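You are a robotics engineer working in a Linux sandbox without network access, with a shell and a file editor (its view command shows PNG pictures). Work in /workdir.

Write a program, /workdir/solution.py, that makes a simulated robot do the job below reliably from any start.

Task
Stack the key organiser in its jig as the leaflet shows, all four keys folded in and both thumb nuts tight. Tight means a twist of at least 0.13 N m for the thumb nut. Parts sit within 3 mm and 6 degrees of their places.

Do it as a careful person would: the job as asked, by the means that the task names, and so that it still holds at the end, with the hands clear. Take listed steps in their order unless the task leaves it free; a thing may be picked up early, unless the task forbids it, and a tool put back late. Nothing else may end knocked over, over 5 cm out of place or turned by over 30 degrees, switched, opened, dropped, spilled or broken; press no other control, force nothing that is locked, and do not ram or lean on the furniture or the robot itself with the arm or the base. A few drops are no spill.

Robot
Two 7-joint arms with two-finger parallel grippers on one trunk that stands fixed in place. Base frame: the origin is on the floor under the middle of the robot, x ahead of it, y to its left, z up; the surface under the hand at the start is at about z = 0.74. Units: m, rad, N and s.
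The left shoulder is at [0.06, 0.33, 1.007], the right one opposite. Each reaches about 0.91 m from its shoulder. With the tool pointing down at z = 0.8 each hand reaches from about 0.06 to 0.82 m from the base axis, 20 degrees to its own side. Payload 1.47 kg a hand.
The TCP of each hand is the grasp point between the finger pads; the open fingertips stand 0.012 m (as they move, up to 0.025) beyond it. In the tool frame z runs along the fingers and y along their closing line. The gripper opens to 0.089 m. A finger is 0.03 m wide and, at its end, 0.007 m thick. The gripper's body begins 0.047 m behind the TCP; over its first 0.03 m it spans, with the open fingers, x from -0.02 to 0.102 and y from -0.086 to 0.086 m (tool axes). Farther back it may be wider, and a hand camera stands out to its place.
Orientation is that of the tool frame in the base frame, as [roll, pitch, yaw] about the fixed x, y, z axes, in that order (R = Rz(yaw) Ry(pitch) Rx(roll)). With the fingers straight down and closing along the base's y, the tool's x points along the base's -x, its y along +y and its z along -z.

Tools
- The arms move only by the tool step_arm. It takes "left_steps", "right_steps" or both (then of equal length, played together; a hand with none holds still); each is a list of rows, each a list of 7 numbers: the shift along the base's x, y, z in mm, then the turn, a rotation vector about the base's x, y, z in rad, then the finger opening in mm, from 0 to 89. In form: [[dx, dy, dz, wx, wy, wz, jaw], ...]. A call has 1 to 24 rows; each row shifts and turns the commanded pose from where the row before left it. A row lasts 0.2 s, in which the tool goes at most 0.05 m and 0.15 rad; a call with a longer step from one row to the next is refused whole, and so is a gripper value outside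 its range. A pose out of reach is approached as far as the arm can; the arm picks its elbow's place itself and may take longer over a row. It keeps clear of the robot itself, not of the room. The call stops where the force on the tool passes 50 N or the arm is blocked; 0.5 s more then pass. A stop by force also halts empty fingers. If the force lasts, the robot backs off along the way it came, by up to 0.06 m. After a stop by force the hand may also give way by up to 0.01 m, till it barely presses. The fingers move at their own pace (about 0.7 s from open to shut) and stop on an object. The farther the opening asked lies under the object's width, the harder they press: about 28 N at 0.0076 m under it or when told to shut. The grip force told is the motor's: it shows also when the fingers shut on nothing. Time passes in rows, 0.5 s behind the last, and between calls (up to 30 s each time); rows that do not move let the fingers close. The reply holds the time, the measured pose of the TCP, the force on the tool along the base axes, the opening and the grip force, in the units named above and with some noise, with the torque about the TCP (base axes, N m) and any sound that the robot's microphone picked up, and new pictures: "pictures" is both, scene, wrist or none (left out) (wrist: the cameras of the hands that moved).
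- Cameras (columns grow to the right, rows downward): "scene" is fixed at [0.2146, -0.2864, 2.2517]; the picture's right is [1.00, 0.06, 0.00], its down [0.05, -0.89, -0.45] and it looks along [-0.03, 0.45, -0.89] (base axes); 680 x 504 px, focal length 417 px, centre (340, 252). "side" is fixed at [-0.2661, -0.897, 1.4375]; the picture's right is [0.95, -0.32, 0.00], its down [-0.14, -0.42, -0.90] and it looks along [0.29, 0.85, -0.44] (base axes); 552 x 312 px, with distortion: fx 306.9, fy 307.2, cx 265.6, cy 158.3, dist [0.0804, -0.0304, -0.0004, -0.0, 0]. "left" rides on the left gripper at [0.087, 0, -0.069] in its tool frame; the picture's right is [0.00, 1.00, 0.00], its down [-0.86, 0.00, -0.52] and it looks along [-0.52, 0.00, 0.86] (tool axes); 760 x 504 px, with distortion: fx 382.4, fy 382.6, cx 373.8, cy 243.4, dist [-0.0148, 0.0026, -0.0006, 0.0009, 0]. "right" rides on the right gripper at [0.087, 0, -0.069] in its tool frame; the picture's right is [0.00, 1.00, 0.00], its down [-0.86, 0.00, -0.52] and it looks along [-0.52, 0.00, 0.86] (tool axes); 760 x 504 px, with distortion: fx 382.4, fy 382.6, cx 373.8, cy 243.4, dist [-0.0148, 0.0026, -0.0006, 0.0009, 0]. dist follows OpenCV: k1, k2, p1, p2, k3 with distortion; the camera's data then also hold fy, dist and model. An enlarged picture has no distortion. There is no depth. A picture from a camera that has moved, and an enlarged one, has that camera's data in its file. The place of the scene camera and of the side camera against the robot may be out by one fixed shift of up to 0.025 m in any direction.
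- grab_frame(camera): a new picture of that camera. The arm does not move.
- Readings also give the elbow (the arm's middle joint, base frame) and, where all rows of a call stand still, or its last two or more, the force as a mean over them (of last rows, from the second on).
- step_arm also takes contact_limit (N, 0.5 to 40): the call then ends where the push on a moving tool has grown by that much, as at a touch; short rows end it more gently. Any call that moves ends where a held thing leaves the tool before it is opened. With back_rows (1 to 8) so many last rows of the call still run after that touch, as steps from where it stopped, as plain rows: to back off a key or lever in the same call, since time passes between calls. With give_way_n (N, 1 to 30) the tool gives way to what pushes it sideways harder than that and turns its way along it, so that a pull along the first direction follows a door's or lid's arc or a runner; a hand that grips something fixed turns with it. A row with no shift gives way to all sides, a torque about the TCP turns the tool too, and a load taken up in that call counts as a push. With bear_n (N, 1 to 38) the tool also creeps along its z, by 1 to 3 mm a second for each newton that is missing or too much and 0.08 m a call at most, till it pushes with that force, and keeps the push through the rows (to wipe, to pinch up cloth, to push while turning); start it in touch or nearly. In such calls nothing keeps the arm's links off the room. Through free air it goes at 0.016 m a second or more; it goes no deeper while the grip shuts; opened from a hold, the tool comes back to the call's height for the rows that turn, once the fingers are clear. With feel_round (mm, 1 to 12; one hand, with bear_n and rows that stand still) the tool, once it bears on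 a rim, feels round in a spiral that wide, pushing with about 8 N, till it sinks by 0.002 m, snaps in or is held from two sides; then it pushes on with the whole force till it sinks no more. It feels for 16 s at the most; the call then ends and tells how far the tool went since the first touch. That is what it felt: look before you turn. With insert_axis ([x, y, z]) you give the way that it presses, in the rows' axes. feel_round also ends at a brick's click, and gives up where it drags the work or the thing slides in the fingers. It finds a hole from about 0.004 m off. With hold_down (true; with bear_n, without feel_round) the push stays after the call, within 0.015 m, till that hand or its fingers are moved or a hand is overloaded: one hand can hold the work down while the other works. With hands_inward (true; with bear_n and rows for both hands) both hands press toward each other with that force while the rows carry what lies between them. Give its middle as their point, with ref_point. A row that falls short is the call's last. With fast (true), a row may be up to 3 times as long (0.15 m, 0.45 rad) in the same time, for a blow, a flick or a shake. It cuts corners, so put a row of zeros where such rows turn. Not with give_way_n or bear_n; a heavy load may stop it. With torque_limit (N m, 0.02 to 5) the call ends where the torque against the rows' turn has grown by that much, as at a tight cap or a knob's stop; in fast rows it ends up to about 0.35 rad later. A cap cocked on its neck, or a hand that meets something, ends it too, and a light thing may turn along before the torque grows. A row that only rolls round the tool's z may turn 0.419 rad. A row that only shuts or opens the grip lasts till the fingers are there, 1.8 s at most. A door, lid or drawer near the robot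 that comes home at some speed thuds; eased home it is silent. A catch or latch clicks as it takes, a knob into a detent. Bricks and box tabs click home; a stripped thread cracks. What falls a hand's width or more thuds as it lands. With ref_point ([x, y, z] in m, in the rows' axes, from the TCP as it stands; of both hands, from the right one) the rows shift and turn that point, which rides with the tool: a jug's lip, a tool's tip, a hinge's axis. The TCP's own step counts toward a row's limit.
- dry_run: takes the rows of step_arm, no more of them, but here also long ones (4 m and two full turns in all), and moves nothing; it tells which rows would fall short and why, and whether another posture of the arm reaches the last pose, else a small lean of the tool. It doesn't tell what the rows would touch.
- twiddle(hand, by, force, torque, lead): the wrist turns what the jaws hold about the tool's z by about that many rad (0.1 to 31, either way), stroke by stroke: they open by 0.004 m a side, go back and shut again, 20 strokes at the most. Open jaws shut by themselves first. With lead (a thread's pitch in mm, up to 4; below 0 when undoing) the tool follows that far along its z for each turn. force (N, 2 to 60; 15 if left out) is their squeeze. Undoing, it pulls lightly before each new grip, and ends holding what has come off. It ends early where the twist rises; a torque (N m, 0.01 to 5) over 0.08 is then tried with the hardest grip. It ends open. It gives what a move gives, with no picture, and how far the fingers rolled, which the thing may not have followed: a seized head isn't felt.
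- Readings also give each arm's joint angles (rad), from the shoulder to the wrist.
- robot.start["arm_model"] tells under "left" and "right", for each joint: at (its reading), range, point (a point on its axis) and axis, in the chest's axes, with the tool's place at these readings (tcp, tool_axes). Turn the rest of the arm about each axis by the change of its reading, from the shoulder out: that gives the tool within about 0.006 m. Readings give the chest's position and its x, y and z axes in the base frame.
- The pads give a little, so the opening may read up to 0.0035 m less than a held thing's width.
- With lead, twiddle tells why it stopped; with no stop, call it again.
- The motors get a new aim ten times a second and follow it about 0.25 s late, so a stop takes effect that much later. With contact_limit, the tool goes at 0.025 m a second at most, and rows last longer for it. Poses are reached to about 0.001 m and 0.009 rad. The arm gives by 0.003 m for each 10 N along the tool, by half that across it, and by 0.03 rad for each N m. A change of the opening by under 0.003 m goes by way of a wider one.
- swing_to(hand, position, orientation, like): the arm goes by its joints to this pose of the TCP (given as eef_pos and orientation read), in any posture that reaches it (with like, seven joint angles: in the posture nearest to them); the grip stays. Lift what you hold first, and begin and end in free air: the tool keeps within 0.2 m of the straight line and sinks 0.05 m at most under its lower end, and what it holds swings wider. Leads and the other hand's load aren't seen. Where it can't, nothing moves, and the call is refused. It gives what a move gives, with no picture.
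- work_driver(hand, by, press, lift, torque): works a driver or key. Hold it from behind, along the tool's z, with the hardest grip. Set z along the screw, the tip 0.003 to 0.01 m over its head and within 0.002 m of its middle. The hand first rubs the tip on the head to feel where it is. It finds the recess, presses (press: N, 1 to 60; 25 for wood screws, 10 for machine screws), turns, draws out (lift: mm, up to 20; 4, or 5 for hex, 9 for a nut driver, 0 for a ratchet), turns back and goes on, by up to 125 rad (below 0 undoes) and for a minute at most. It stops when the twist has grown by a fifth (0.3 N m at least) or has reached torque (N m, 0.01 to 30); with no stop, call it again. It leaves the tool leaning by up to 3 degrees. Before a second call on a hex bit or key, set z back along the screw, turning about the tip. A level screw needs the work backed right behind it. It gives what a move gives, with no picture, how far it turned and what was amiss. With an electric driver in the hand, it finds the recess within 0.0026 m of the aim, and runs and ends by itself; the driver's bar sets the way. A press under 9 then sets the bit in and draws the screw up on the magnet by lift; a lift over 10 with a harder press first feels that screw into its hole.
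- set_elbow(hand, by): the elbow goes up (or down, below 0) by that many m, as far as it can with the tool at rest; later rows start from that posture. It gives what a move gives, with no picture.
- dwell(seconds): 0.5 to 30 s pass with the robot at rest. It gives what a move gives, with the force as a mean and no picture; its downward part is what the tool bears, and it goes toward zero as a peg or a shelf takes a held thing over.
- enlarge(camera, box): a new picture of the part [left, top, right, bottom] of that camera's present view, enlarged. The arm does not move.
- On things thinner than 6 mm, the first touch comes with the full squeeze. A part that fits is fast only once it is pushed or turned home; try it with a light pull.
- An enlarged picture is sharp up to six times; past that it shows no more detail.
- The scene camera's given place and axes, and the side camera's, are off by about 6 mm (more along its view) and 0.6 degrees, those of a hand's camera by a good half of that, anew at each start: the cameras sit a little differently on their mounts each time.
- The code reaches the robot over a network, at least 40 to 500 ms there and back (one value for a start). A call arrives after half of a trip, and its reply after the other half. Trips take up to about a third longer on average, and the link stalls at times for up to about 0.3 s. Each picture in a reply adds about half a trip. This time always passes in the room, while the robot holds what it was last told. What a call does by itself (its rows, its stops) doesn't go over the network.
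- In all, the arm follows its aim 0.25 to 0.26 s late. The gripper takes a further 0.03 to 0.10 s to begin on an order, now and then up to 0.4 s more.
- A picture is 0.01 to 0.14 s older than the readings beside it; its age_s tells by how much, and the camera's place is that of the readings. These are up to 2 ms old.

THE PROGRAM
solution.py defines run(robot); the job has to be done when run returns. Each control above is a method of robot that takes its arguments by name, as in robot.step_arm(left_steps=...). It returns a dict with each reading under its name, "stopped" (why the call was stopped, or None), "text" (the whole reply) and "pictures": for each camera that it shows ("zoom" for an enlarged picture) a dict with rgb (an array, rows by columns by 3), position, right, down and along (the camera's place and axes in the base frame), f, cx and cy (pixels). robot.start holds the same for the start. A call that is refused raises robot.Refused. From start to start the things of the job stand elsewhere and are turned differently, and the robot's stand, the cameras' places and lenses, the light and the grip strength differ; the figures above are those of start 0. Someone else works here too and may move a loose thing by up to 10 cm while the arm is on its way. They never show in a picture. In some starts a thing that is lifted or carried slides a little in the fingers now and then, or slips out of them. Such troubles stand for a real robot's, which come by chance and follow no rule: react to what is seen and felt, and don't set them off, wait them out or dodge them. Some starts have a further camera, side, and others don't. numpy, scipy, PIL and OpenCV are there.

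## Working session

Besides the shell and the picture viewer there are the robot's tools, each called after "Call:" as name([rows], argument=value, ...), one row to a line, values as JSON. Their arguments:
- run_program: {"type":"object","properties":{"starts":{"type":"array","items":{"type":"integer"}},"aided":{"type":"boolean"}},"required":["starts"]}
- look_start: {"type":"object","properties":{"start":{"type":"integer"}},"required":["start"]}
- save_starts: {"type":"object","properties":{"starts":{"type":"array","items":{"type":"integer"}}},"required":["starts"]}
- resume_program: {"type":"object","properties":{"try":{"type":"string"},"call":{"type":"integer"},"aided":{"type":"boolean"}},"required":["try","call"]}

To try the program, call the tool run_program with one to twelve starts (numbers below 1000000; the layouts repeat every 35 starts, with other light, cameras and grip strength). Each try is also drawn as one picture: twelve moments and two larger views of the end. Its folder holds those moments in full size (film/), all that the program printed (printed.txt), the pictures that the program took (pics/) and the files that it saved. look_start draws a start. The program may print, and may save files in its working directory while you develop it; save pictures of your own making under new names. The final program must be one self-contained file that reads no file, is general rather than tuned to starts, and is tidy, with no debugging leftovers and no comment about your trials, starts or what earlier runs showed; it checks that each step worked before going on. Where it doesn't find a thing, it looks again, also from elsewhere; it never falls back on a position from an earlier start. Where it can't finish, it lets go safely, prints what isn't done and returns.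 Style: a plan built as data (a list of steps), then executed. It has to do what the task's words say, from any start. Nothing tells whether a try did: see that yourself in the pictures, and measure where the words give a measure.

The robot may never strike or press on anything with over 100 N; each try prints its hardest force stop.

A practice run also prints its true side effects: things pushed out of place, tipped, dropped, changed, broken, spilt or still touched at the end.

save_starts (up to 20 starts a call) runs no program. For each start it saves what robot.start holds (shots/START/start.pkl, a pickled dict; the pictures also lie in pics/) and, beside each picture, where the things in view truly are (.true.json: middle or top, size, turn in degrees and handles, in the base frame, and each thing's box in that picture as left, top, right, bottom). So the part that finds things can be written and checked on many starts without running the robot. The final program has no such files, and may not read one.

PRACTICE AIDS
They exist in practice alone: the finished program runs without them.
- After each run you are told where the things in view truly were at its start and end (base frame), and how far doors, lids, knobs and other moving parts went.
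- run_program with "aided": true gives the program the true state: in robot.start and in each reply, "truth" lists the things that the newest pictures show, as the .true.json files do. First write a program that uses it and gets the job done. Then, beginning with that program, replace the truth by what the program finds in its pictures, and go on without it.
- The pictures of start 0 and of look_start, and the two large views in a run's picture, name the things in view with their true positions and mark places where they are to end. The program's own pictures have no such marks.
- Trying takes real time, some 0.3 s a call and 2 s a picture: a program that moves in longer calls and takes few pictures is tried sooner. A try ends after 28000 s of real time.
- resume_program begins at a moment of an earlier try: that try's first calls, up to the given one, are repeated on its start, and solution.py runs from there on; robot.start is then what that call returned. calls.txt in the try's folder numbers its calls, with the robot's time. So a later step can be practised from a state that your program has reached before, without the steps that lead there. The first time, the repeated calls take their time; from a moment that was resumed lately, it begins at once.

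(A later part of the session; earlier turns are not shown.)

Call:
run_program(starts=[216,223,236,241,222,215,224,232,226,238,229,218])

```text
start 216: the program ran to its end; ended at 967 s after 339 calls; force stops 0; side effects: none; picture: runs/034_start216/film.png
truly, at the start (base frame, m): red key middle [0.652, 0.311, 0.758], turned -112.0 degrees; blue key middle [0.737, 0.277, 0.758], turned -112.0 degrees; yellow key middle [0.609, 0.328, 0.758], turned -112.0 degrees; green key middle [0.695, 0.294, 0.758], turned -112.0 degrees; white spacer middle [0.697, -0.054, 0.757], turned -83.0 degrees; white spacer middle [0.705, -0.114, 0.757], turned -83.0 degrees; orange top bar middle [0.757, -0.077, 0.758], turned -83.0 degrees; thumb nut middle [0.614, 0.058, 0.745], turned 1.0 degrees; thumb nut middle [0.6, -0.021, 0.748], turned -177.0 degrees; recorder middle [0.675, -0.615, 0.767], turned -90.0 degrees; ribbed beech board middle [0.673, 0.302, 0.748], turned -112.0 degrees
truly, at the end (base frame, m): red key middle [0.73, 0.144, 0.761], turned -89.0 degrees; blue key middle [0.73, 0.085, 0.761], turned 91.0 degrees; yellow key middle [0.73, 0.144, 0.769], turned -90.0 degrees; green key middle [0.73, 0.085, 0.769], turned 90.0 degrees; white spacer middle [0.73, 0.07, 0.765], turned -123.0 degrees; orange top bar middle [0.73, 0.114, 0.773], turned -90.0 degrees; thumb nut middle [0.73, 0.16, 0.78], turned -13.0 degrees; thumb nut middle [0.73, 0.07, 0.78], turned -137.0 degrees; recorder middle [0.675, -0.615, 0.767], turned -90.0 degrees; camera middle [0.655, -0.305, 0.781], turned -90.0 degrees; ribbed beech board middle [0.673, 0.302, 0.748], turned -112.0 degrees; blue plug middle [0.77, -0.402, 0.746], turned 0.0 degrees
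The key organiser is stacked and both nuts are tight.

start 223: the program ran to its end; ended at 1292 s after 439 calls; force stops 0; side effects: none; picture: runs/034_start223/film.png
truly, at the start (base frame, m): red key middle [0.636, 0.239, 0.758], turned -101.0 degrees; blue key middle [0.726, 0.222, 0.758], turned -101.0 degrees; yellow key middle [0.591, 0.248, 0.758], turned -101.0 degrees; green key middle [0.681, 0.23, 0.758], turned -101.0 degrees; white spacer middle [0.68, -0.11, 0.757], turned -90.0 degrees; white spacer middle [0.68, -0.17, 0.757], turned -90.0 degrees; orange top bar middle [0.736, -0.14, 0.758], turned -90.0 degrees; thumb nut middle [0.798, -0.204, 0.745], turned 6.0 degrees; thumb nut middle [0.518, -0.007, 0.745], turned 176.0 degrees; ribbed beech board middle [0.67, -0.14, 0.748], turned -90.0 degrees; camera middle [0.605, -0.355, 0.781], turned -90.0 degrees; ribbed beech board middle [0.659, 0.235, 0.748], turned -101.0 degrees; bottom bar middle [0.68, 0.065, 0.768], turned -90.0 degrees; microphone middle [0.77, -0.285, 0.82], turned -90.0 degrees
truly, at the end (base frame, m): red key middle [0.68, 0.094, 0.761], turned -90.0 degrees; blue key middle [0.681, 0.036, 0.761], turned 88.0 degrees; yellow key middle [0.68, 0.094, 0.769], turned -88.0 degrees; green key middle [0.681, 0.036, 0.769], turned 87.0 degrees; white spacer middle [0.68, 0.11, 0.765], turned -136.0 degrees; white spacer middle [0.68, 0.02, 0.765], turned -121.0 degrees; orange top bar middle [0.68, 0.065, 0.773], turned -90.0 degrees; thumb nut middle [0.68, 0.02, 0.78], turned -59.0 degrees; thumb nut middle [0.68, 0.11, 0.78], turned 168.0 degrees; recorder middle [0.625, -0.665, 0.767], turned -90.0 degrees; camera middle [0.605,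 -0.355, 0.781], turned -90.0 degrees; blue plug middle [0.72, -0.452, 0.746], turned 0.0 degrees; white plug middle [0.755, -0.427, 0.746], turned 0.0 degrees; yellow plug middle [0.79, -0.407, 0.746], turned 0.0 degrees
While trying to run a nut down the right post: the thumb nut is not in the fingers.
While trying to run a nut down the right post: no thumb nut is seen where a hand can take it.
While trying to run a nut down the right post: stopped in row 7 (right hand): the held thing left the tool; the commanded pose is now the measured one.
The key organiser is stacked and both nuts are tight.

start 236: the program ran to its end; ended at 1207 s after 419 calls; force stops 0; side effects: none; picture: runs/034_start236/film.png
truly, at the start (base frame, m): red key middle [0.643, 0.195, 0.758], turned -93.0 degrees; blue key middle [0.734, 0.19, 0.758], turned -93.0 degrees; yellow key middle [0.597, 0.198, 0.758], turned -93.0 degrees; green key middle [0.688, 0.193, 0.758], turned -93.0 degrees; white spacer middle [0.677, -0.163, 0.757], turned -91.0 degrees; white spacer middle [0.676, -0.223, 0.757], turned -91.0 degrees; orange top bar middle [0.732, -0.194, 0.758], turned -91.0 degrees; thumb nut middle [0.88, -0.191, 0.745], turned -18.0 degrees; thumb nut middle [0.597, -0.189, 0.753], turned 165.0 degrees; ribbed beech board middle [0.665, 0.194, 0.748], turned -93.0 degrees; ribbed beech board middle [0.666, -0.193, 0.748], turned -91.0 degrees; camera middle [0.655, -0.405, 0.781], turned -90.0 degrees; bottom bar middle [0.73, 0.015, 0.768], turned -90.0 degrees
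truly, at the end (base frame, m): red key middle [0.73, 0.044, 0.761], turned -90.0 degrees; blue key middle [0.73, -0.014, 0.761], turned 90.0 degrees; yellow key middle [0.73, 0.043, 0.769], turned -90.0 degrees; green key middle [0.73, -0.015, 0.769], turned 90.0 degrees; white spacer middle [0.73, 0.059, 0.765], turned -143.0 degrees; white spacer middle [0.73, -0.03, 0.765], turned -132.0 degrees; orange top bar middle [0.73, 0.015, 0.773], turned -90.0 degrees; thumb nut middle [0.73, -0.03, 0.78], turned -2.0 degrees; thumb nut middle [0.73, 0.06, 0.78], turned 160.0 degrees; camera middle [0.655, -0.405, 0.781], turned -90.0 degrees; blue plug middle [0.77, -0.502, 0.746], turned 0.0 degrees; white plug middle [0.805, -0.477, 0.746], turned 0.0 degrees
While trying to run a nut down the right post: the thumb nut is not in the fingers.
While trying to run a nut down the right post: the thumb nut is not where it was seen.
The key organiser is stacked and both nuts are tight.

start 241: the program ran to its end; ended at 970 s after 313 calls; force stops 0; side effects: none; picture: runs/034_start241/film.png
truly, at the start (base frame, m): red key middle [0.332, 0.519, 0.758], turned -47.0 degrees; blue key middle [0.399, 0.582, 0.758], turned -47.0 degrees; yellow key middle [0.298, 0.488, 0.758], turned -47.0 degrees; green key middle [0.365, 0.551, 0.758], turned -47.0 degrees; white spacer middle [0.591, 0.284, 0.757], turned -45.0 degrees; white spacer middle [0.633, 0.242, 0.757], turned -45.0 degrees; orange top bar middle [0.652, 0.303, 0.758], turned -45.0 degrees; thumb nut middle [0.695, 0.403, 0.745], turned -133.0 degrees; thumb nut middle [0.536, 0.484, 0.745], turned 34.0 degrees; bottom bar middle [0.506, 0.456, 0.768], turned -45.0 degrees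; ribbed beech board middle [0.349, 0.535, 0.748], turned -47.0 degrees; leaflet middle [0.71, 0.59, 0.873], turned -46.0 degrees; ribbed beech board middle [0.605, 0.256, 0.748], turned -45.0 degrees; camera middle [0.75, 0.106, 0.781], turned -45.0 degrees
truly, at the end (base frame, m): red key middle [0.485, 0.476, 0.761], turned -44.0 degrees; blue key middle [0.527, 0.435, 0.761], turned 136.0 degrees; yellow key middle [0.485, 0.476, 0.769], turned -45.0 degrees; green key middle [0.527, 0.435, 0.769], turned 136.0 degrees; orange top bar middle [0.506, 0.456, 0.773], turned -45.0 degrees; thumb nut middle [0.474, 0.488, 0.78], turned -147.0 degrees; thumb nut middle [0.538, 0.424, 0.78], turned -13.0 degrees; bottom bar middle [0.506, 0.456, 0.768], turned -45.0 degrees; leaflet middle [0.71, 0.59, 0.873], turned -46.0 degrees; ribbed beech board middle [0.349, 0.534, 0.748], turned -47.0 degrees; ribbed beech board middle [0.605, 0.256, 0.748], turned -45.0 degrees
While trying to put the green key on the right post: stopped in row 14 (left hand): the held thing left the tool; the commanded pose is now the measured one.
The key organiser is stacked and both nuts are tight.

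start 222: the program ran to its end; ended at 958 s after 307 calls; force stops 0; side effects: none; picture: runs/034_start222/film.png
truly, at the start (base frame, m): red key middle [0.661, 0.275, 0.758], turned -93.0 degrees; blue key middle [0.753, 0.271, 0.758], turned -93.0 degrees; yellow key middle [0.616, 0.277, 0.758], turned -93.0 degrees; green key middle [0.707, 0.273, 0.758], turned -93.0 degrees; white spacer middle [0.73, -0.06, 0.757], turned -90.0 degrees; white spacer middle [0.73, -0.12, 0.757], turned -90.0 degrees; orange top bar middle [0.786, -0.09, 0.758], turned -90.0 degrees; thumb nut middle [0.583, -0.072, 0.745], turned -16.0 degrees; thumb nut middle [0.608, 0.033, 0.745], turned 110.0 degrees
truly, at the end (base frame, m): red key middle [0.73, 0.144, 0.761], turned -90.0 degrees; blue key middle [0.73, 0.086, 0.761], turned 90.0 degrees; yellow key middle [0.73, 0.144, 0.769], turned -90.0 degrees; green key middle [0.73, 0.086, 0.769], turned 91.0 degrees; white spacer middle [0.73, 0.16, 0.765], turned -82.0 degrees; white spacer middle [0.73, 0.071, 0.765], turned 12.0 degrees; orange top bar middle [0.73, 0.116, 0.773], turned -89.0 degrees; thumb nut middle [0.73, 0.07, 0.78], turned -27.0 degrees; thumb nut middle [0.73, 0.16, 0.78], turned 98.0 degrees; camera middle [0.655, -0.305, 0.781], turned -90.0 degrees; blue plug middle [0.77, -0.402, 0.746], turned 0.0 degrees; ribbed beech board middle [0.684, 0.274, 0.748], turned -93.0 degrees
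The key organiser is stacked and both nuts are tight.

start 215: the program ran to its end; ended at 1005 s after 329 calls; force stops 0; side effects: none; picture: runs/034_start215/film.png
truly, at the start (base frame, m): red key middle [0.597, 0.172, 0.758], turned -83.0 degrees; blue key middle [0.688, 0.183, 0.758], turned -83.0 degrees; yellow key middle [0.551, 0.167, 0.758], turned -83.0 degrees; green key middle [0.642, 0.178, 0.758], turned -83.0 degrees; white spacer middle [0.687, -0.199, 0.757], turned -96.0 degrees; white spacer middle [0.681, -0.258, 0.757], turned -96.0 degrees; orange top bar middle [0.739, -0.234, 0.758], turned -96.0 degrees; thumb nut middle [0.718, 0.043, 0.745], turned -180.0 degrees; thumb nut middle [0.614, -0.054, 0.745], turned -91.0 degrees; ribbed beech board middle [0.674, -0.227, 0.748], turned -96.0 degrees; ribbed beech board middle [0.619, 0.175, 0.748], turned -83.0 degrees; camera middle [0.605, -0.455, 0.781], turned -90.0 degrees; bottom bar middle [0.68, -0.035, 0.768], turned -90.0 degrees; microphone middle [0.77, -0.385, 0.82], turned -90.0 degrees
truly, at the end (base frame, m): red key middle [0.68, -0.005, 0.761], turned -90.0 degrees; blue key middle [0.68, -0.064, 0.761], turned 90.0 degrees; yellow key middle [0.681, -0.006, 0.769], turned -89.0 degrees; green key middle [0.68, -0.064, 0.769], turned 90.0 degrees; white spacer middle [0.68, -0.08, 0.765], turned -76.0 degrees; orange top bar middle [0.68, -0.035, 0.773], turned -90.0 degrees; thumb nut middle [0.68, -0.08, 0.78], turned 135.0 degrees; thumb nut middle [0.68, 0.01, 0.78], turned -104.0 degrees; camera middle [0.605, -0.455, 0.781], turned -90.0 degrees; recorder middle [0.625, -0.765, 0.767], turned -90.0 degrees; microphone middle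 [0.77, -0.385, 0.82], turned -90.0 degrees
While trying to put the green key on the right post: stopped in row 20 (left hand): the held thing left the tool; the commanded pose is now the measured one.
The key organiser is stacked and both nuts are tight.

start 224: the program ran to its end; ended at 930 s after 337 calls; force stops 0; side effects: none; picture: runs/034_start224/film.png
truly, at the start (base frame, m): red key middle [0.613, 0.154, 0.758], turned -111.0 degrees; blue key middle [0.699, 0.121, 0.758], turned -111.0 degrees; yellow key middle [0.57, 0.17, 0.758], turned -111.0 degrees; green key middle [0.656, 0.137, 0.758], turned -111.0 degrees; white spacer middle [0.605, -0.189, 0.757], turned -90.0 degrees; white spacer middle [0.606, -0.249, 0.757], turned -90.0 degrees; orange top bar middle [0.662, -0.218, 0.758], turned -90.0 degrees; thumb nut middle [0.562, -0.325, 0.745], turned 129.0 degrees; thumb nut middle [0.724, -0.043, 0.745], turned 3.0 degrees; ribbed beech board middle [0.596, -0.219, 0.748], turned -90.0 degrees; camera middle [0.605, -0.455, 0.781], turned -90.0 degrees; ribbed beech board middle [0.634, 0.145, 0.748], turned -111.0 degrees; microphone middle [0.77, -0.385, 0.82], turned -90.0 degrees; bottom bar middle [0.68, -0.035, 0.768], turned -90.0 degrees; blue plug middle [0.72, -0.552, 0.746], turned 0.0 degrees
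truly, at the end (base frame, m): red key middle [0.68, -0.005, 0.761], turned -88.0 degrees; blue key middle [0.68, -0.064, 0.761], turned 89.0 degrees; yellow key middle [0.68, -0.005, 0.769], turned -89.0 degrees; green key middle [0.681, -0.064, 0.769], turned 86.0 degrees; white spacer middle [0.68, 0.011, 0.765], turned -76.0 degrees; white spacer middle [0.68, -0.08, 0.765], turned -78.0 degrees; orange top bar middle [0.68, -0.035, 0.773], turned -90.0 degrees; thumb nut middle [0.68, 0.01, 0.78], turned 133.0 degrees; thumb nut middle [0.68, -0.08, 0.78], turned -21.0 degrees; camera middle [0.605, -0.455, 0.781], turned -90.0 degrees; recorder middle [0.625, -0.765, 0.767], turned -90.0 degrees; blue plug middle [0.72, -0.552, 0.746], turned 0.0 degrees; white plug middle [0.755, -0.527, 0.746], turned 0.0 degrees; yellow plug middle [0.79, -0.507, 0.746], turned 0.0 degrees; microphone middle [0.77, -0.385, 0.82], turned -90.0 degrees
The key organiser is stacked and both nuts are tight.

start 232: the program ran to its end; ended at 952 s after 295 calls; force stops 0; side effects: none; picture: runs/034_start232/film.png
truly, at the start (base frame, m): red key middle [0.701, 0.173, 0.758], turned -70.0 degrees; blue key middle [0.788, 0.205, 0.758], turned -70.0 degrees; yellow key middle [0.658, 0.157, 0.758], turned -70.0 degrees; green key middle [0.744, 0.189, 0.758], turned -70.0 degrees; white spacer middle [0.679, -0.174, 0.757], turned -88.0 degrees; white spacer middle [0.681, -0.234, 0.757], turned -88.0 degrees; orange top bar middle [0.736, -0.202, 0.758], turned -88.0 degrees; thumb nut middle [0.62, -0.041, 0.745], turned -33.0 degrees; thumb nut middle [0.562, -0.024, 0.745], turned -167.0 degrees; recorder middle [0.675, -0.715, 0.767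], turned -90.0 degrees; camera middle [0.655, -0.405, 0.781], turned -90.0 degrees
truly, at the end (base frame, m): red key middle [0.73, 0.044, 0.761], turned -91.0 degrees; blue key middle [0.73, -0.014, 0.761], turned 89.0 degrees; yellow key middle [0.73, 0.044, 0.769], turned -91.0 degrees; green key middle [0.73, -0.014, 0.769], turned 89.0 degrees; white spacer middle [0.73, 0.06, 0.765], turned -146.0 degrees; white spacer middle [0.73, -0.03, 0.765], turned -137.0 degrees; orange top bar middle [0.73, 0.015, 0.773], turned 89.0 degrees; thumb nut middle [0.73, 0.06, 0.78], turned -58.0 degrees; thumb nut middle [0.73, -0.03, 0.78], turned 153.0 degrees; camera middle [0.655, -0.405, 0.781], turned -90.0 degrees; blue plug middle [0.77, -0.502, 0.746], turned 0.0 degrees
The key organiser is stacked and both nuts are tight.

start 226: the program ran to its end; ended at 983 s after 319 calls; force stops 0; side effects: none; picture: runs/034_start226/film.png
truly, at the start (base frame, m): red key middle [0.681, 0.279, 0.758], turned -68.0 degrees; blue key middle [0.766, 0.314, 0.758], turned -68.0 degrees; yellow key middle [0.638, 0.262, 0.758], turned -68.0 degrees; green key middle [0.724, 0.297, 0.758], turned -68.0 degrees; white spacer middle [0.692, -0.036, 0.757], turned -103.0 degrees; white spacer middle [0.679, -0.095, 0.757], turned -103.0 degrees; orange top bar middle [0.74, -0.078, 0.758], turned -103.0 degrees; thumb nut middle [0.819, -0.053, 0.745], turned -129.0 degrees; thumb nut middle [0.66, 0.076, 0.745], turned 72.0 degrees; recorder middle [0.675, -0.615, 0.767], turned -90.0 degrees
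truly, at the end (base frame, m): red key middle [0.729, 0.144, 0.761], turned -90.0 degrees; blue key middle [0.73, 0.085, 0.761], turned 91.0 degrees; yellow key middle [0.729, 0.144, 0.769], turned -91.0 degrees; green key middle [0.73, 0.086, 0.769], turned 90.0 degrees; white spacer middle [0.73, 0.16, 0.765], turned -86.0 degrees; white spacer middle [0.73, 0.07, 0.765], turned -88.0 degrees; orange top bar middle [0.73, 0.115, 0.773], turned -89.0 degrees; thumb nut middle [0.73, 0.07, 0.78], turned -145.0 degrees; thumb nut middle [0.73, 0.16, 0.78], turned 56.0 degrees; camera middle [0.655, -0.305, 0.781], turned -90.0 degrees; ribbed beech board middle [0.702, 0.288, 0.748], turned -68.0 degrees
The key organiser is stacked and both nuts are tight.

start 238: the program ran to its end; ended at 1755 s after 522 calls; force stops 0; side effects: none; picture: runs/034_start238/film.png
truly, at the start (base frame, m): red key middle [0.634, 0.273, 0.758], turned -87.0 degrees; blue key middle [0.726, 0.278, 0.758], turned -87.0 degrees; yellow key middle [0.589, 0.27, 0.758], turned -87.0 degrees; green key middle [0.68, 0.276, 0.758], turned -87.0 degrees; white spacer middle [0.68, -0.11, 0.757], turned -90.0 degrees; white spacer middle [0.68, -0.17, 0.757], turned -90.0 degrees; orange top bar middle [0.736, -0.14, 0.758], turned -90.0 degrees; thumb nut middle [0.588, -0.059, 0.745], turned 98.0 degrees; thumb nut middle [0.657, -0.252, 0.745], turned 55.0 degrees; ribbed beech board middle [0.657, 0.274, 0.748], turned -87.0 degrees; camera middle [0.605, -0.355, 0.781], turned -90.0 degrees; bottom bar middle [0.68, 0.065, 0.768], turned -90.0 degrees; ribbed beech board middle [0.67, -0.14, 0.748], turned -90.0 degrees
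truly, at the end (base frame, m): red key middle [0.68, 0.095, 0.761], turned -90.0 degrees; blue key middle [0.68, 0.036, 0.761], turned 90.0 degrees; yellow key middle [0.68, 0.095, 0.769], turned -91.0 degrees; green key middle [0.68, 0.036, 0.769], turned 91.0 degrees; orange top bar middle [0.68, 0.066, 0.773], turned -90.0 degrees; thumb nut middle [0.68, 0.11, 0.78], turned 93.0 degrees; thumb nut middle [0.68, 0.02, 0.78], turned 25.0 degrees; recorder middle [0.625, -0.665, 0.767], turned -90.0 degrees; camera middle [0.605, -0.355, 0.781], turned -90.0 degrees; blue plug middle [0.72, -0.452, 0.746], turned 0.0 degrees; white plug middle [0.755, -0.427, 0.746], turned 0.0 degrees; ribbed beech board middle [0.657, 0.274, 0.748], turned -87.0 degrees; yellow plug middle [0.79, -0.407, 0.746], turned 0.0 degrees
While trying to run a nut down the right post: no thumb nut is seen on the post.
While trying to run a nut down the right post: the grip shut on nothing.
While trying to run a nut down the right post: the thumb nut is not where it was seen.
The thumb nut is not yet fast on its seat.
While trying to run a nut down the right post: the thumb nut is not where it was seen.
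The key organiser is stacked and both nuts are tight.

start 229: the program ran to its end; ended at 988 s after 359 calls; force stops 0; side effects: none; picture: runs/034_start229/film.png
truly, at the start (base frame, m): red key middle [0.604, 0.171, 0.758], turned -86.0 degrees; blue key middle [0.695, 0.177, 0.758], turned -86.0 degrees; yellow key middle [0.558, 0.168, 0.758], turned -86.0 degrees; green key middle [0.65, 0.174, 0.758], turned -86.0 degrees; white spacer middle [0.629, -0.183, 0.757], turned -86.0 degrees; white spacer middle [0.633, -0.243, 0.757], turned -86.0 degrees; orange top bar middle [0.687, -0.209, 0.758], turned -86.0 degrees; thumb nut middle [0.596, -0.054, 0.745], turned -34.0 degrees; thumb nut middle [0.734, -0.113, 0.745], turned 1.0 degrees; ribbed beech board middle [0.627, 0.172, 0.748], turned -86.0 degrees; ribbed beech board middle [0.621, -0.213, 0.748], turned -86.0 degrees; camera middle [0.605, -0.455, 0.781], turned -90.0 degrees; bottom bar middle [0.68, -0.035, 0.768], turned -90.0 degrees
truly, at the end (base frame, m): red key middle [0.68, -0.006, 0.761], turned -90.0 degrees; blue key middle [0.68, -0.064, 0.761], turned 93.0 degrees; yellow key middle [0.68, -0.006, 0.769], turned -89.0 degrees; green key middle [0.68, -0.064, 0.769], turned 90.0 degrees; orange top bar middle [0.68, -0.035, 0.773], turned -90.0 degrees; thumb nut middle [0.68, 0.01, 0.78], turned -59.0 degrees; thumb nut middle [0.68, -0.08, 0.78], turned -23.0 degrees; camera middle [0.605, -0.455, 0.781], turned -90.0 degrees; recorder middle [0.625, -0.765, 0.767], turned -90.0 degrees; blue plug middle [0.72, -0.552, 0.746], turned 0.0 degrees; white plug middle [0.755, -0.527, 0.746], turned 0.0 degrees; yellow plug middle [0.79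, -0.507, 0.746], turned 0.0 degrees; microphone middle [0.77, -0.385, 0.82], turned -90.0 degrees
The key organiser is stacked and both nuts are tight.

start 218: the program ran to its end; ended at 979 s after 301 calls; force stops 0; side effects: none; picture: runs/034_start218/film.png
truly, at the start (base frame, m): red key middle [0.638, 0.165, 0.758], turned -82.0 degrees; blue key middle [0.729, 0.177, 0.758], turned -82.0 degrees; yellow key middle [0.593, 0.159, 0.758], turned -82.0 degrees; green key middle [0.684, 0.171, 0.758], turned -82.0 degrees; white spacer middle [0.672, -0.158, 0.757], turned -85.0 degrees; white spacer middle [0.677, -0.217, 0.757], turned -85.0 degrees; orange top bar middle [0.73, -0.183, 0.758], turned -85.0 degrees; thumb nut middle [0.797, -0.087, 0.745], turned -87.0 degrees; thumb nut middle [0.575, -0.152, 0.753], turned 1.0 degrees; ribbed beech board middle [0.665, -0.188, 0.748], turned -85.0 degrees; ribbed beech board middle [0.661, 0.168, 0.748], turned -82.0 degrees; camera middle [0.655, -0.405, 0.781], turned -90.0 degrees; bottom bar middle [0.73, 0.015, 0.768], turned -90.0 degrees
truly, at the end (base frame, m): red key middle [0.73, 0.044, 0.761], turned -89.0 degrees; blue key middle [0.73, -0.014, 0.761], turned 89.0 degrees; yellow key middle [0.73, 0.044, 0.769], turned -89.0 degrees; green key middle [0.731, -0.014, 0.769], turned 86.0 degrees; white spacer middle [0.73, 0.06, 0.765], turned -145.0 degrees; white spacer middle [0.73, -0.03, 0.765], turned -138.0 degrees; orange top bar middle [0.73, 0.015, 0.773], turned -90.0 degrees; thumb nut middle [0.73, -0.03, 0.78], turned -106.0 degrees; thumb nut middle [0.73, 0.06, 0.78], turned -10.0 degrees; camera middle [0.655, -0.405, 0.781], turned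 -90.0 degrees; blue plug middle [0.77, -0.502, 0.746], turned 0.0 degrees; white plug middle [0.805, -0.477, 0.746], turned 0.0 degrees
The key organiser is stacked and both nuts are tight.
```

```bash
cd /workdir; cp solution.py dev/solution_034.py; for s in 238; do ls runs/034_start$s runs/034_start$s/pics | head -150 | tr '\n' ' '; cut -c1-200 runs/034_start$s/calls.txt | sed -n 215,522p | grep -v "step_arm" | head -60; done; head -5 runs/034_start238/calls.txt | cut -c1-400
```

```text
runs/034_start238: calls.txt film film.png pics printed.txt solution.py  runs/034_start238/pics: 000_left.json 000_left.png 000_right.json 000_right.png 000_scene.json 000_scene.png 000_side.json 000_side.png 009_left.json 009_left.png 012_left.json 012_left.png 014_left.json 014_left.png 017_left.json 017_left.png 021_left.json 021_left.png 029_right.json 029_right.png 033_right.json 033_right.png 036_right.json 036_right.png 040_right.json 040_right.png 044_left.json 044_left.png 047_left.json 047_left.png 054_left.json 054_left.png 062_left.json 062_left.png 064_left.json 064_left.png 067_left.json 067_left.png 078_left.json 078_left.png 084_left.json 084_left.png 093_right.json 093_right.png 095_right.json 095_right.png 103_right.json 103_right.png 111_right.json 111_right.png 116_right.json 116_right.png 118_right.json 118_right.png 126_right.json 126_right.png 132_right.json 132_right.png 134_right.json 134_right.png 140_left.json 140_left.png 142_left.json 142_left.png 150_left.json 150_left.png 159_left.json 159_left.png 161_left.json 161_left.png 163_left.json 163_left.png 171_left.json 171_left.png 180_left.json 180_left.png 184_left.json 184_left.png 193_right.json 193_right.png 195_right.json 195_right.png 204_right.json 204_right.png 215_right.json 215_right.png 221_left.json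 221_left.png 224_left.json 224_left.png 230_left.json 230_left.png 235_left.json 235_left.png 262_left.json 262_left.png 267_right.json 267_right.png 269_right.json 269_right.png 276_right.json 276_right.png 283_right.json 283_right.png 290_left.json 290_left.png 292_left.json 292_left.png 297_right.json 297_right.png 299_right.json 299_right.png 301_right.json 301_right.png 304_right.json 304_right.png 316_left.json 316_left.png 318_left.json 318_left.png 321_right.json 321_right.png 323_right.json 323_right.png 326_right.json 326_right.png 329_right.json 329_right.png 341_left.json 341_left.png 343_left.json 343_left.png 348_right.json 348_right.png 351_right.json 351_right.png 354_right.json 354_right.png 361_left.json 361_left.png 363_left.json 215 616.4 s twiddle
218 652.6 s twiddle
246 712.2 s swing_to
266 782.2 s twiddle
301 880.2 s swing_to
304 884.6 s swing_to
313 914.2 s swing_to
348 1011.4 s twiddle
350 1048.8 s twiddle
354 1080.5 s twiddle
358 1118.9 s twiddle
362 1151.1 s twiddle
365 1188.8 s twiddle
373 1225.2 s twiddle
376 1262.7 s twiddle
395 1302.9 s swing_to
405 1325.4 s swing_to
444 1437.7 s swing_to
452 1457.5 s swing_to
455 1462.3 s swing_to
477 1534.5 s twiddle
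480 1572.9 s twiddle
485 1605.4 s twiddle
490 1645.7 s twiddle
493 1680.9 s twiddle
505 1708.1 s twiddle
518 1746.0 s twiddle
1 5.6 s step_arm
2 6.9 s step_arm
3 8.4 s step_arm
4 10.5 s swing_to
5 15.9 s step_arm
```

View /workdir/runs/034_start238/film.png

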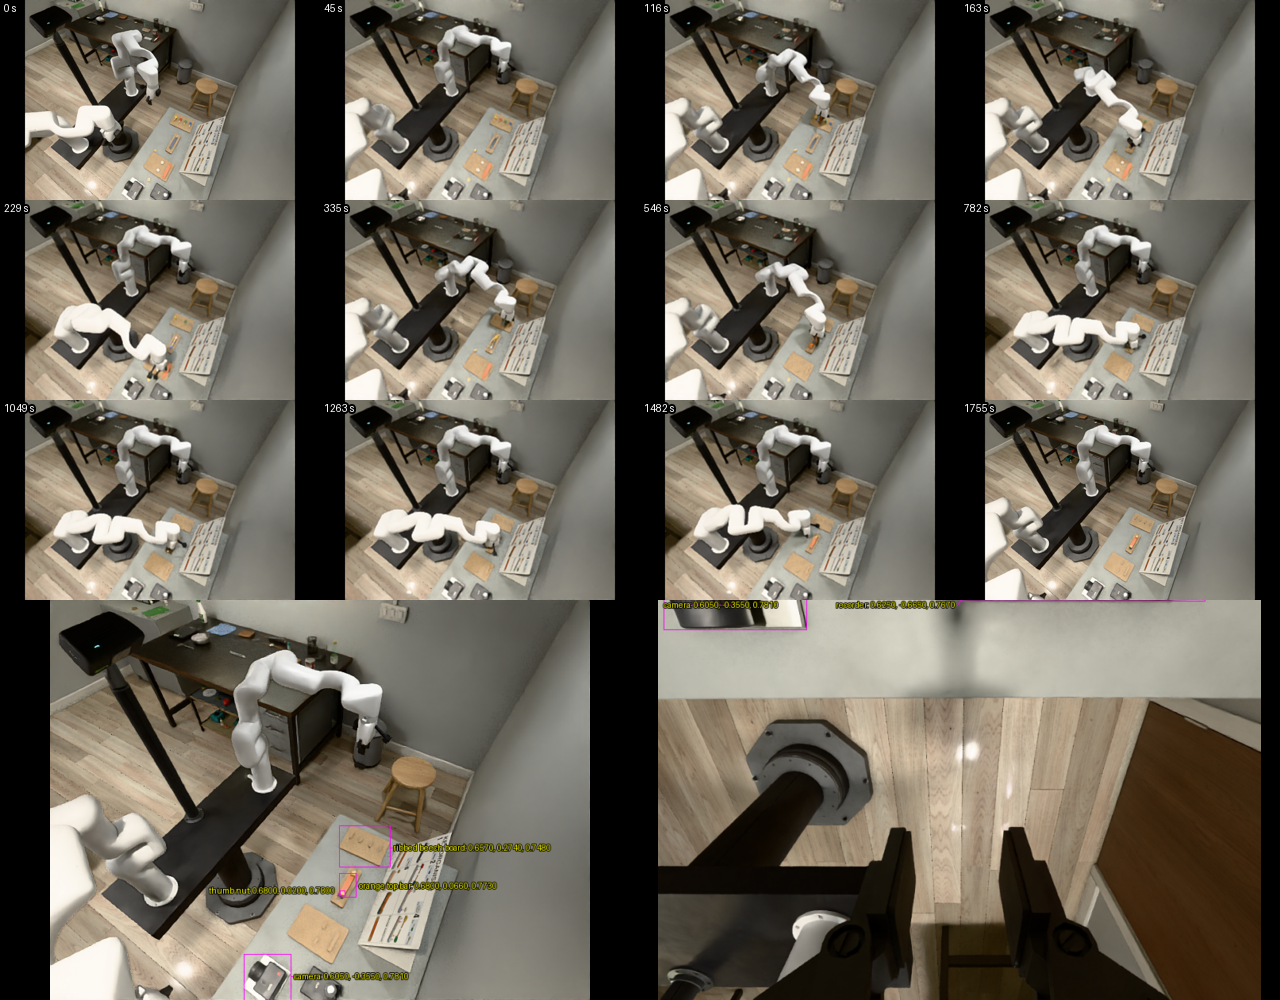

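```bash
cd /workdir; cat > dev/m2.py <<'E'
import sys,glob,os,cv2,numpy as np
d=sys.argv[1]; lo,hi=int(sys.argv[2]),int(sys.argv[3]); cols=int(sys.argv[4]) if len(sys.argv)>4 else 4
fs=[f for f in sorted(glob.glob(f'runs/{d}/pics/*.png')) if lo<=int(os.path.basename(f)[:3])<=hi]
ims=[]
for f in fs:
    im=cv2.imread(f); im=im[60:440,130:630]; im=cv2.resize(im,(400,304),interpolation=cv2.INTER_AREA)
    cv2.putText(im,os.path.basename(f)[:-4],(5,18),0,0.6,(0,255,255),2); ims.append(im)
while len(ims)%cols: ims.append(np.zeros_like(ims[0]))
cv2.imwrite('dev/v.png',np.vstack([np.hstack(ims[i:i+cols]) for i in range(0,len(ims),cols)])); print(len(fs))
E
ls runs/034_start238/pics/*.png | xargs -n1 basename | tr '\n' ' '; python3 dev/m2.py 034_start238 255 365
```

```text
000_left.png 000_right.png 000_scene.png 000_side.png 009_left.png 012_left.png 014_left.png 017_left.png 021_left.png 029_right.png 033_right.png 036_right.png 040_right.png 044_left.png 047_left.png 054_left.png 062_left.png 064_left.png 067_left.png 078_left.png 084_left.png 093_right.png 095_right.png 103_right.png 111_right.png 116_right.png 118_right.png 126_right.png 132_right.png 134_right.png 140_left.png 142_left.png 150_left.png 159_left.png 161_left.png 163_left.png 171_left.png 180_left.png 184_left.png 193_right.png 195_right.png 204_right.png 215_right.png 221_left.png 224_left.png 230_left.png 235_left.png 262_left.png 267_right.png 269_right.png 276_right.png 283_right.png 290_left.png 292_left.png 297_right.png 299_right.png 301_right.png 304_right.png 316_left.png 318_left.png 321_right.png 323_right.png 326_right.png 329_right.png 341_left.png 343_left.png 348_right.png 351_right.png 354_right.png 361_left.png 363_left.png 367_right.png 369_right.png 372_right.png 374_right.png 380_right.png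 391_right.png 431_right.png 433_right.png 435_right.png 450_left.png 453_left.png 458_right.png 460_right.png 465_right.png 473_left.png 475_left.png 479_right.png 481_right.png 485_right.png 487_right.png 501_left.png 503_left.png 507_right.png 510_right.png 513_right.png 516_right.png 524_right.png 529_right.png 553_right.png 565_right.png 578_left.png 24
```

View /workdir/dev/v.png

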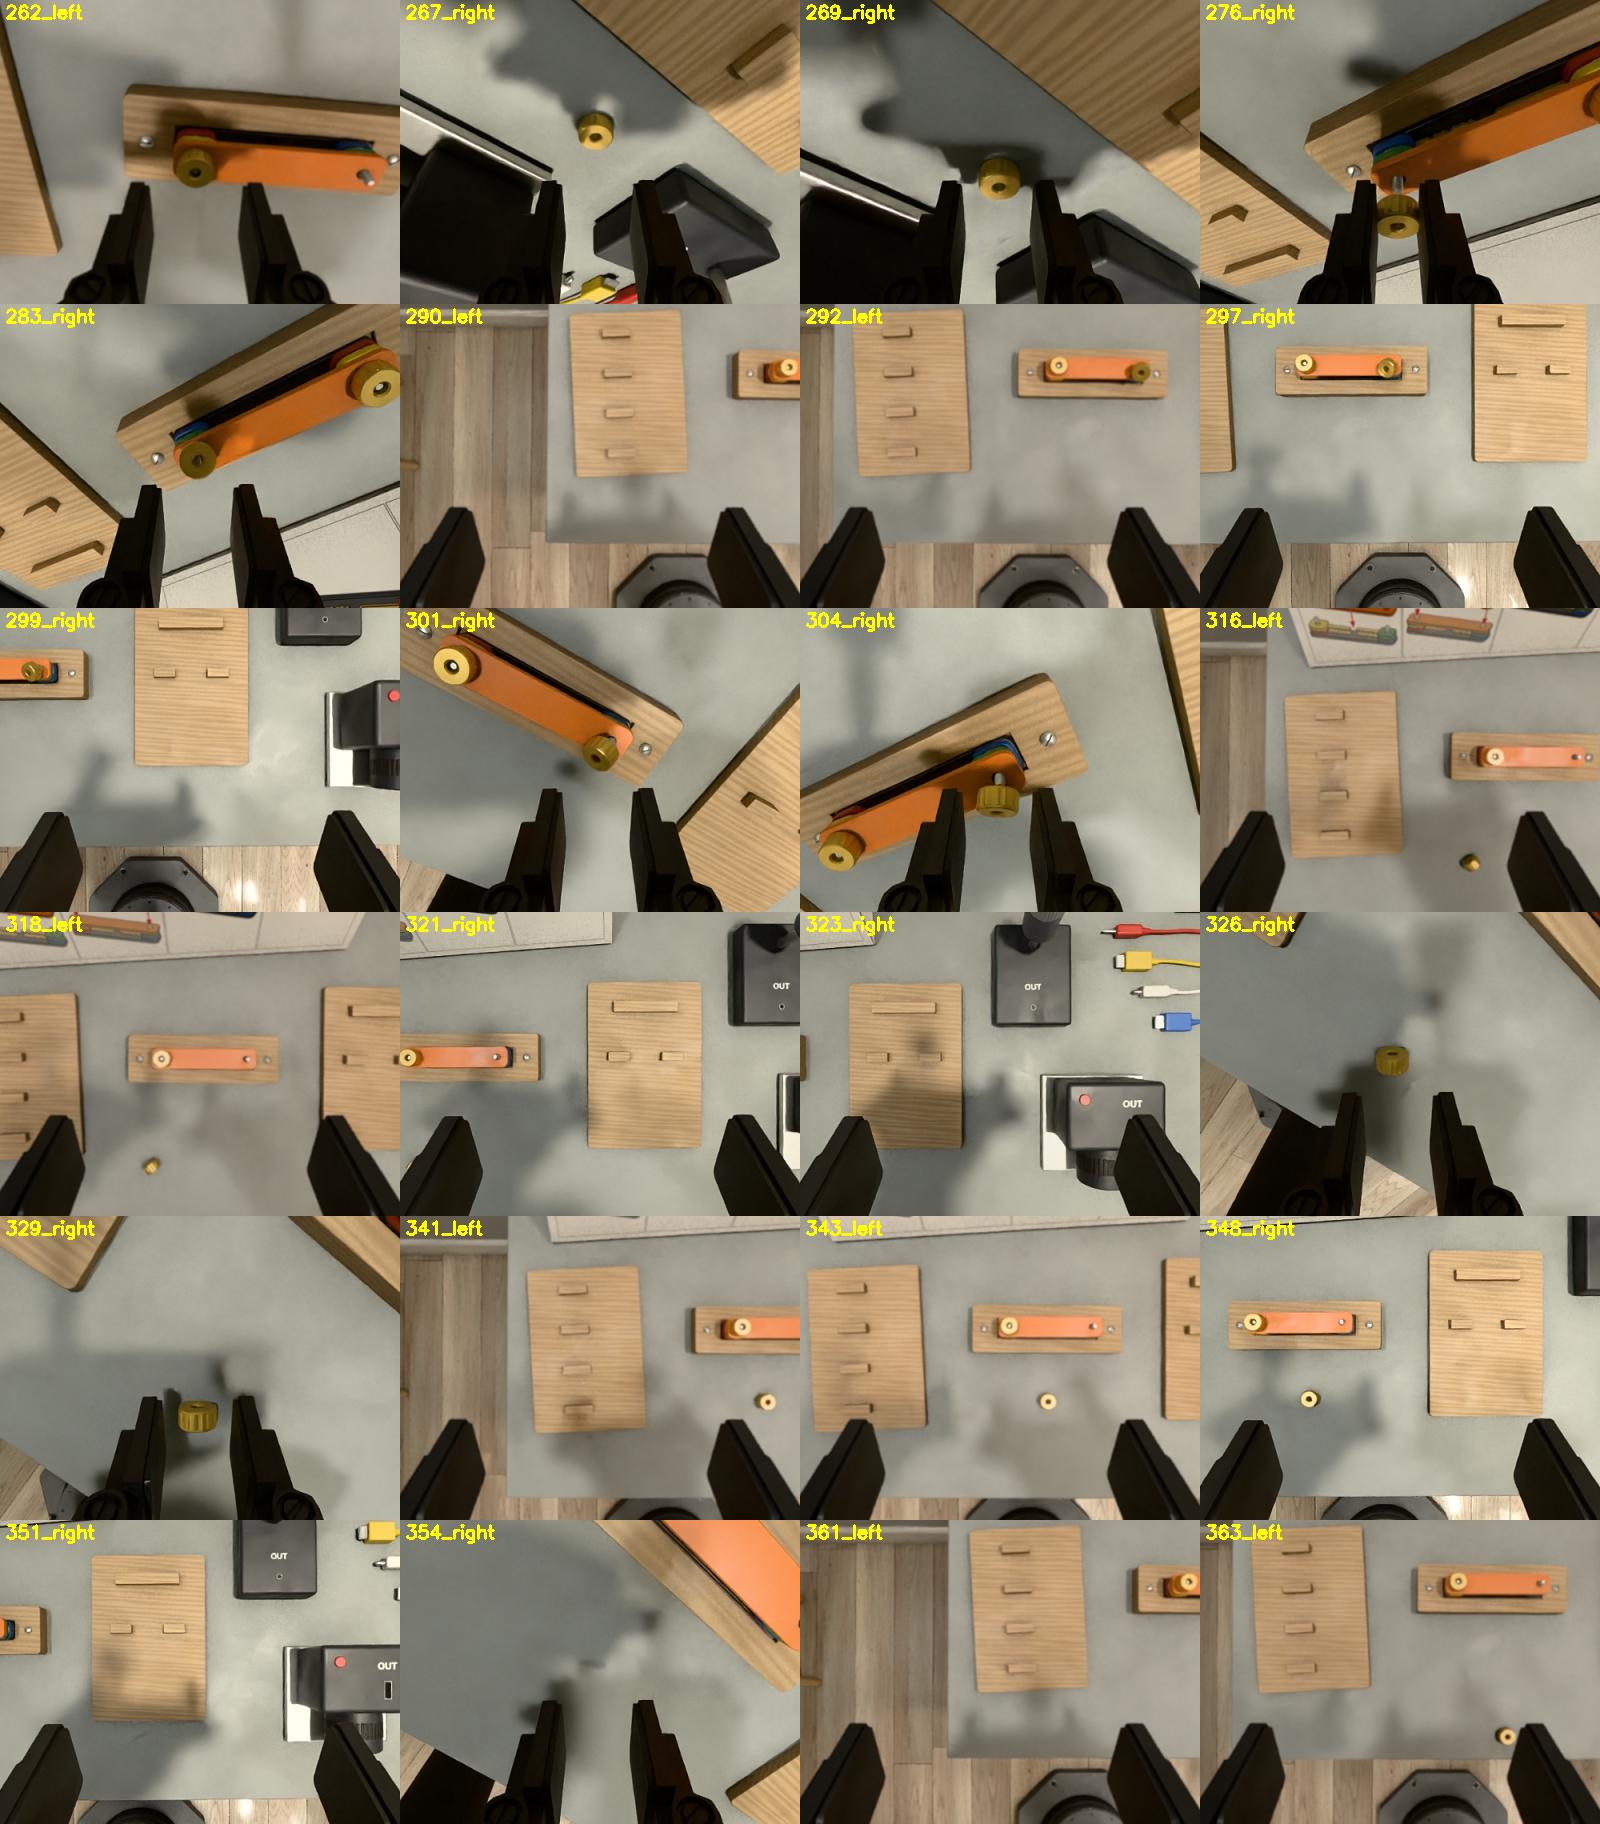

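```bash
cd /workdir; ls runs/034_start223/pics/*.png | xargs -n1 basename | tr '\n' ' '; echo; grep -v step_arm runs/034_start223/calls.txt | tr '\n' ';'; echo;  ls runs/034_start236/pics/*.png | xargs -n1 basename | tr '\n' ' '; echo; grep -v step_arm runs/034_start236/calls.txt | tr '\n' ';'
```

```text
000_left.png 000_right.png 000_scene.png 000_side.png 009_left.png 012_left.png 014_left.png 017_left.png 021_left.png 029_right.png 032_right.png 037_right.png 042_right.png 046_left.png 049_left.png 058_left.png 065_left.png 069_left.png 072_left.png 081_left.png 090_left.png 098_right.png 101_right.png 110_right.png 118_right.png 121_right.png 124_right.png 130_right.png 147_right.png 149_right.png 156_left.png 158_left.png 166_left.png 173_left.png 175_left.png 178_left.png 187_left.png 198_left.png 202_left.png 210_right.png 212_right.png 220_right.png 230_right.png 238_left.png 240_left.png 246_left.png 257_left.png 289_left.png 296_right.png 298_right.png 313_left.png 317_left.png 322_right.png 326_right.png 333_left.png 335_left.png 342_right.png 345_right.png 351_right.png 354_right.png 364_left.png 367_left.png 372_right.png 376_right.png 381_right.png 383_right.png 398_left.png 401_left.png 407_right.png 411_right.png 415_right.png 417_right.png 424_right.png 431_right.png 468_right.png 474_right.png 489_left.png 
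4 10.4 s swing_to;19 49.6 s swing_to;126 304.6 s swing_to;199 463.4 s swing_to;227 539.4 s twiddle;231 577.3 s twiddle;236 610.3 s twiddle;239 648.9 s twiddle;245 680.2 s twiddle;268 732.7 s swing_to;274 744.9 s swing_to;278 753.2 s swing_to;287 781.2 s swing_to;295 798.9 s swing_to;325 879.4 s swing_to;356 963.5 s swing_to;359 972.3 s swing_to;363 979.2 s swing_to;393 1066.4 s twiddle;395 1104.1 s twiddle;401 1138.0 s twiddle;405 1176.9 s twiddle;414 1219.1 s twiddle;420 1241.3 s twiddle;434 1281.4 s twiddle;439 1292.1 s swing_to;
000_left.png 000_right.png 000_scene.png 000_side.png 008_left.png 014_left.png 020_left.png 024_left.png 028_left.png 037_right.png 043_right.png 047_right.png 052_right.png 060_left.png 062_left.png 071_left.png 085_left.png 089_left.png 091_left.png 101_left.png 109_left.png 119_right.png 122_right.png 131_right.png 143_right.png 146_right.png 149_right.png 158_right.png 169_right.png 172_right.png 178_left.png 181_left.png 187_left.png 195_left.png 198_left.png 202_left.png 211_left.png 221_left.png 223_left.png 235_right.png 238_right.png 246_right.png 258_right.png 267_left.png 271_left.png 279_left.png 286_left.png 314_left.png 321_right.png 324_right.png 341_left.png 344_left.png 352_right.png 354_right.png 359_right.png 364_right.png 374_left.png 378_left.png 385_right.png 389_right.png 394_right.png 397_right.png 406_right.png 412_right.png 441_right.png 455_right.png 469_left.png 
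3 9.2 s swing_to;26 61.9 s swing_to;145 327.4 s swing_to;224 498.2 s swing_to;253 577.7 s twiddle;256 616.4 s twiddle;258 645.9 s twiddle;262 685.2 s twiddle;267 722.4 s twiddle;291 773.5 s swing_to;341 887.5 s swing_to;367 973.4 s twiddle;373 1014.9 s twiddle;378 1047.5 s twiddle;381 1085.6 s twiddle;387 1126.2 s twiddle;399 1154.2 s twiddle;414 1196.3 s twiddle;
```

```bash
cd /workdir; python3 dev/m2.py 034_start223 296 431; cp dev/v.png dev/v0.png; python3 dev/m2.py 034_start236 321 412; cp dev/v.png dev/v1.png
```

```text
26
16
```

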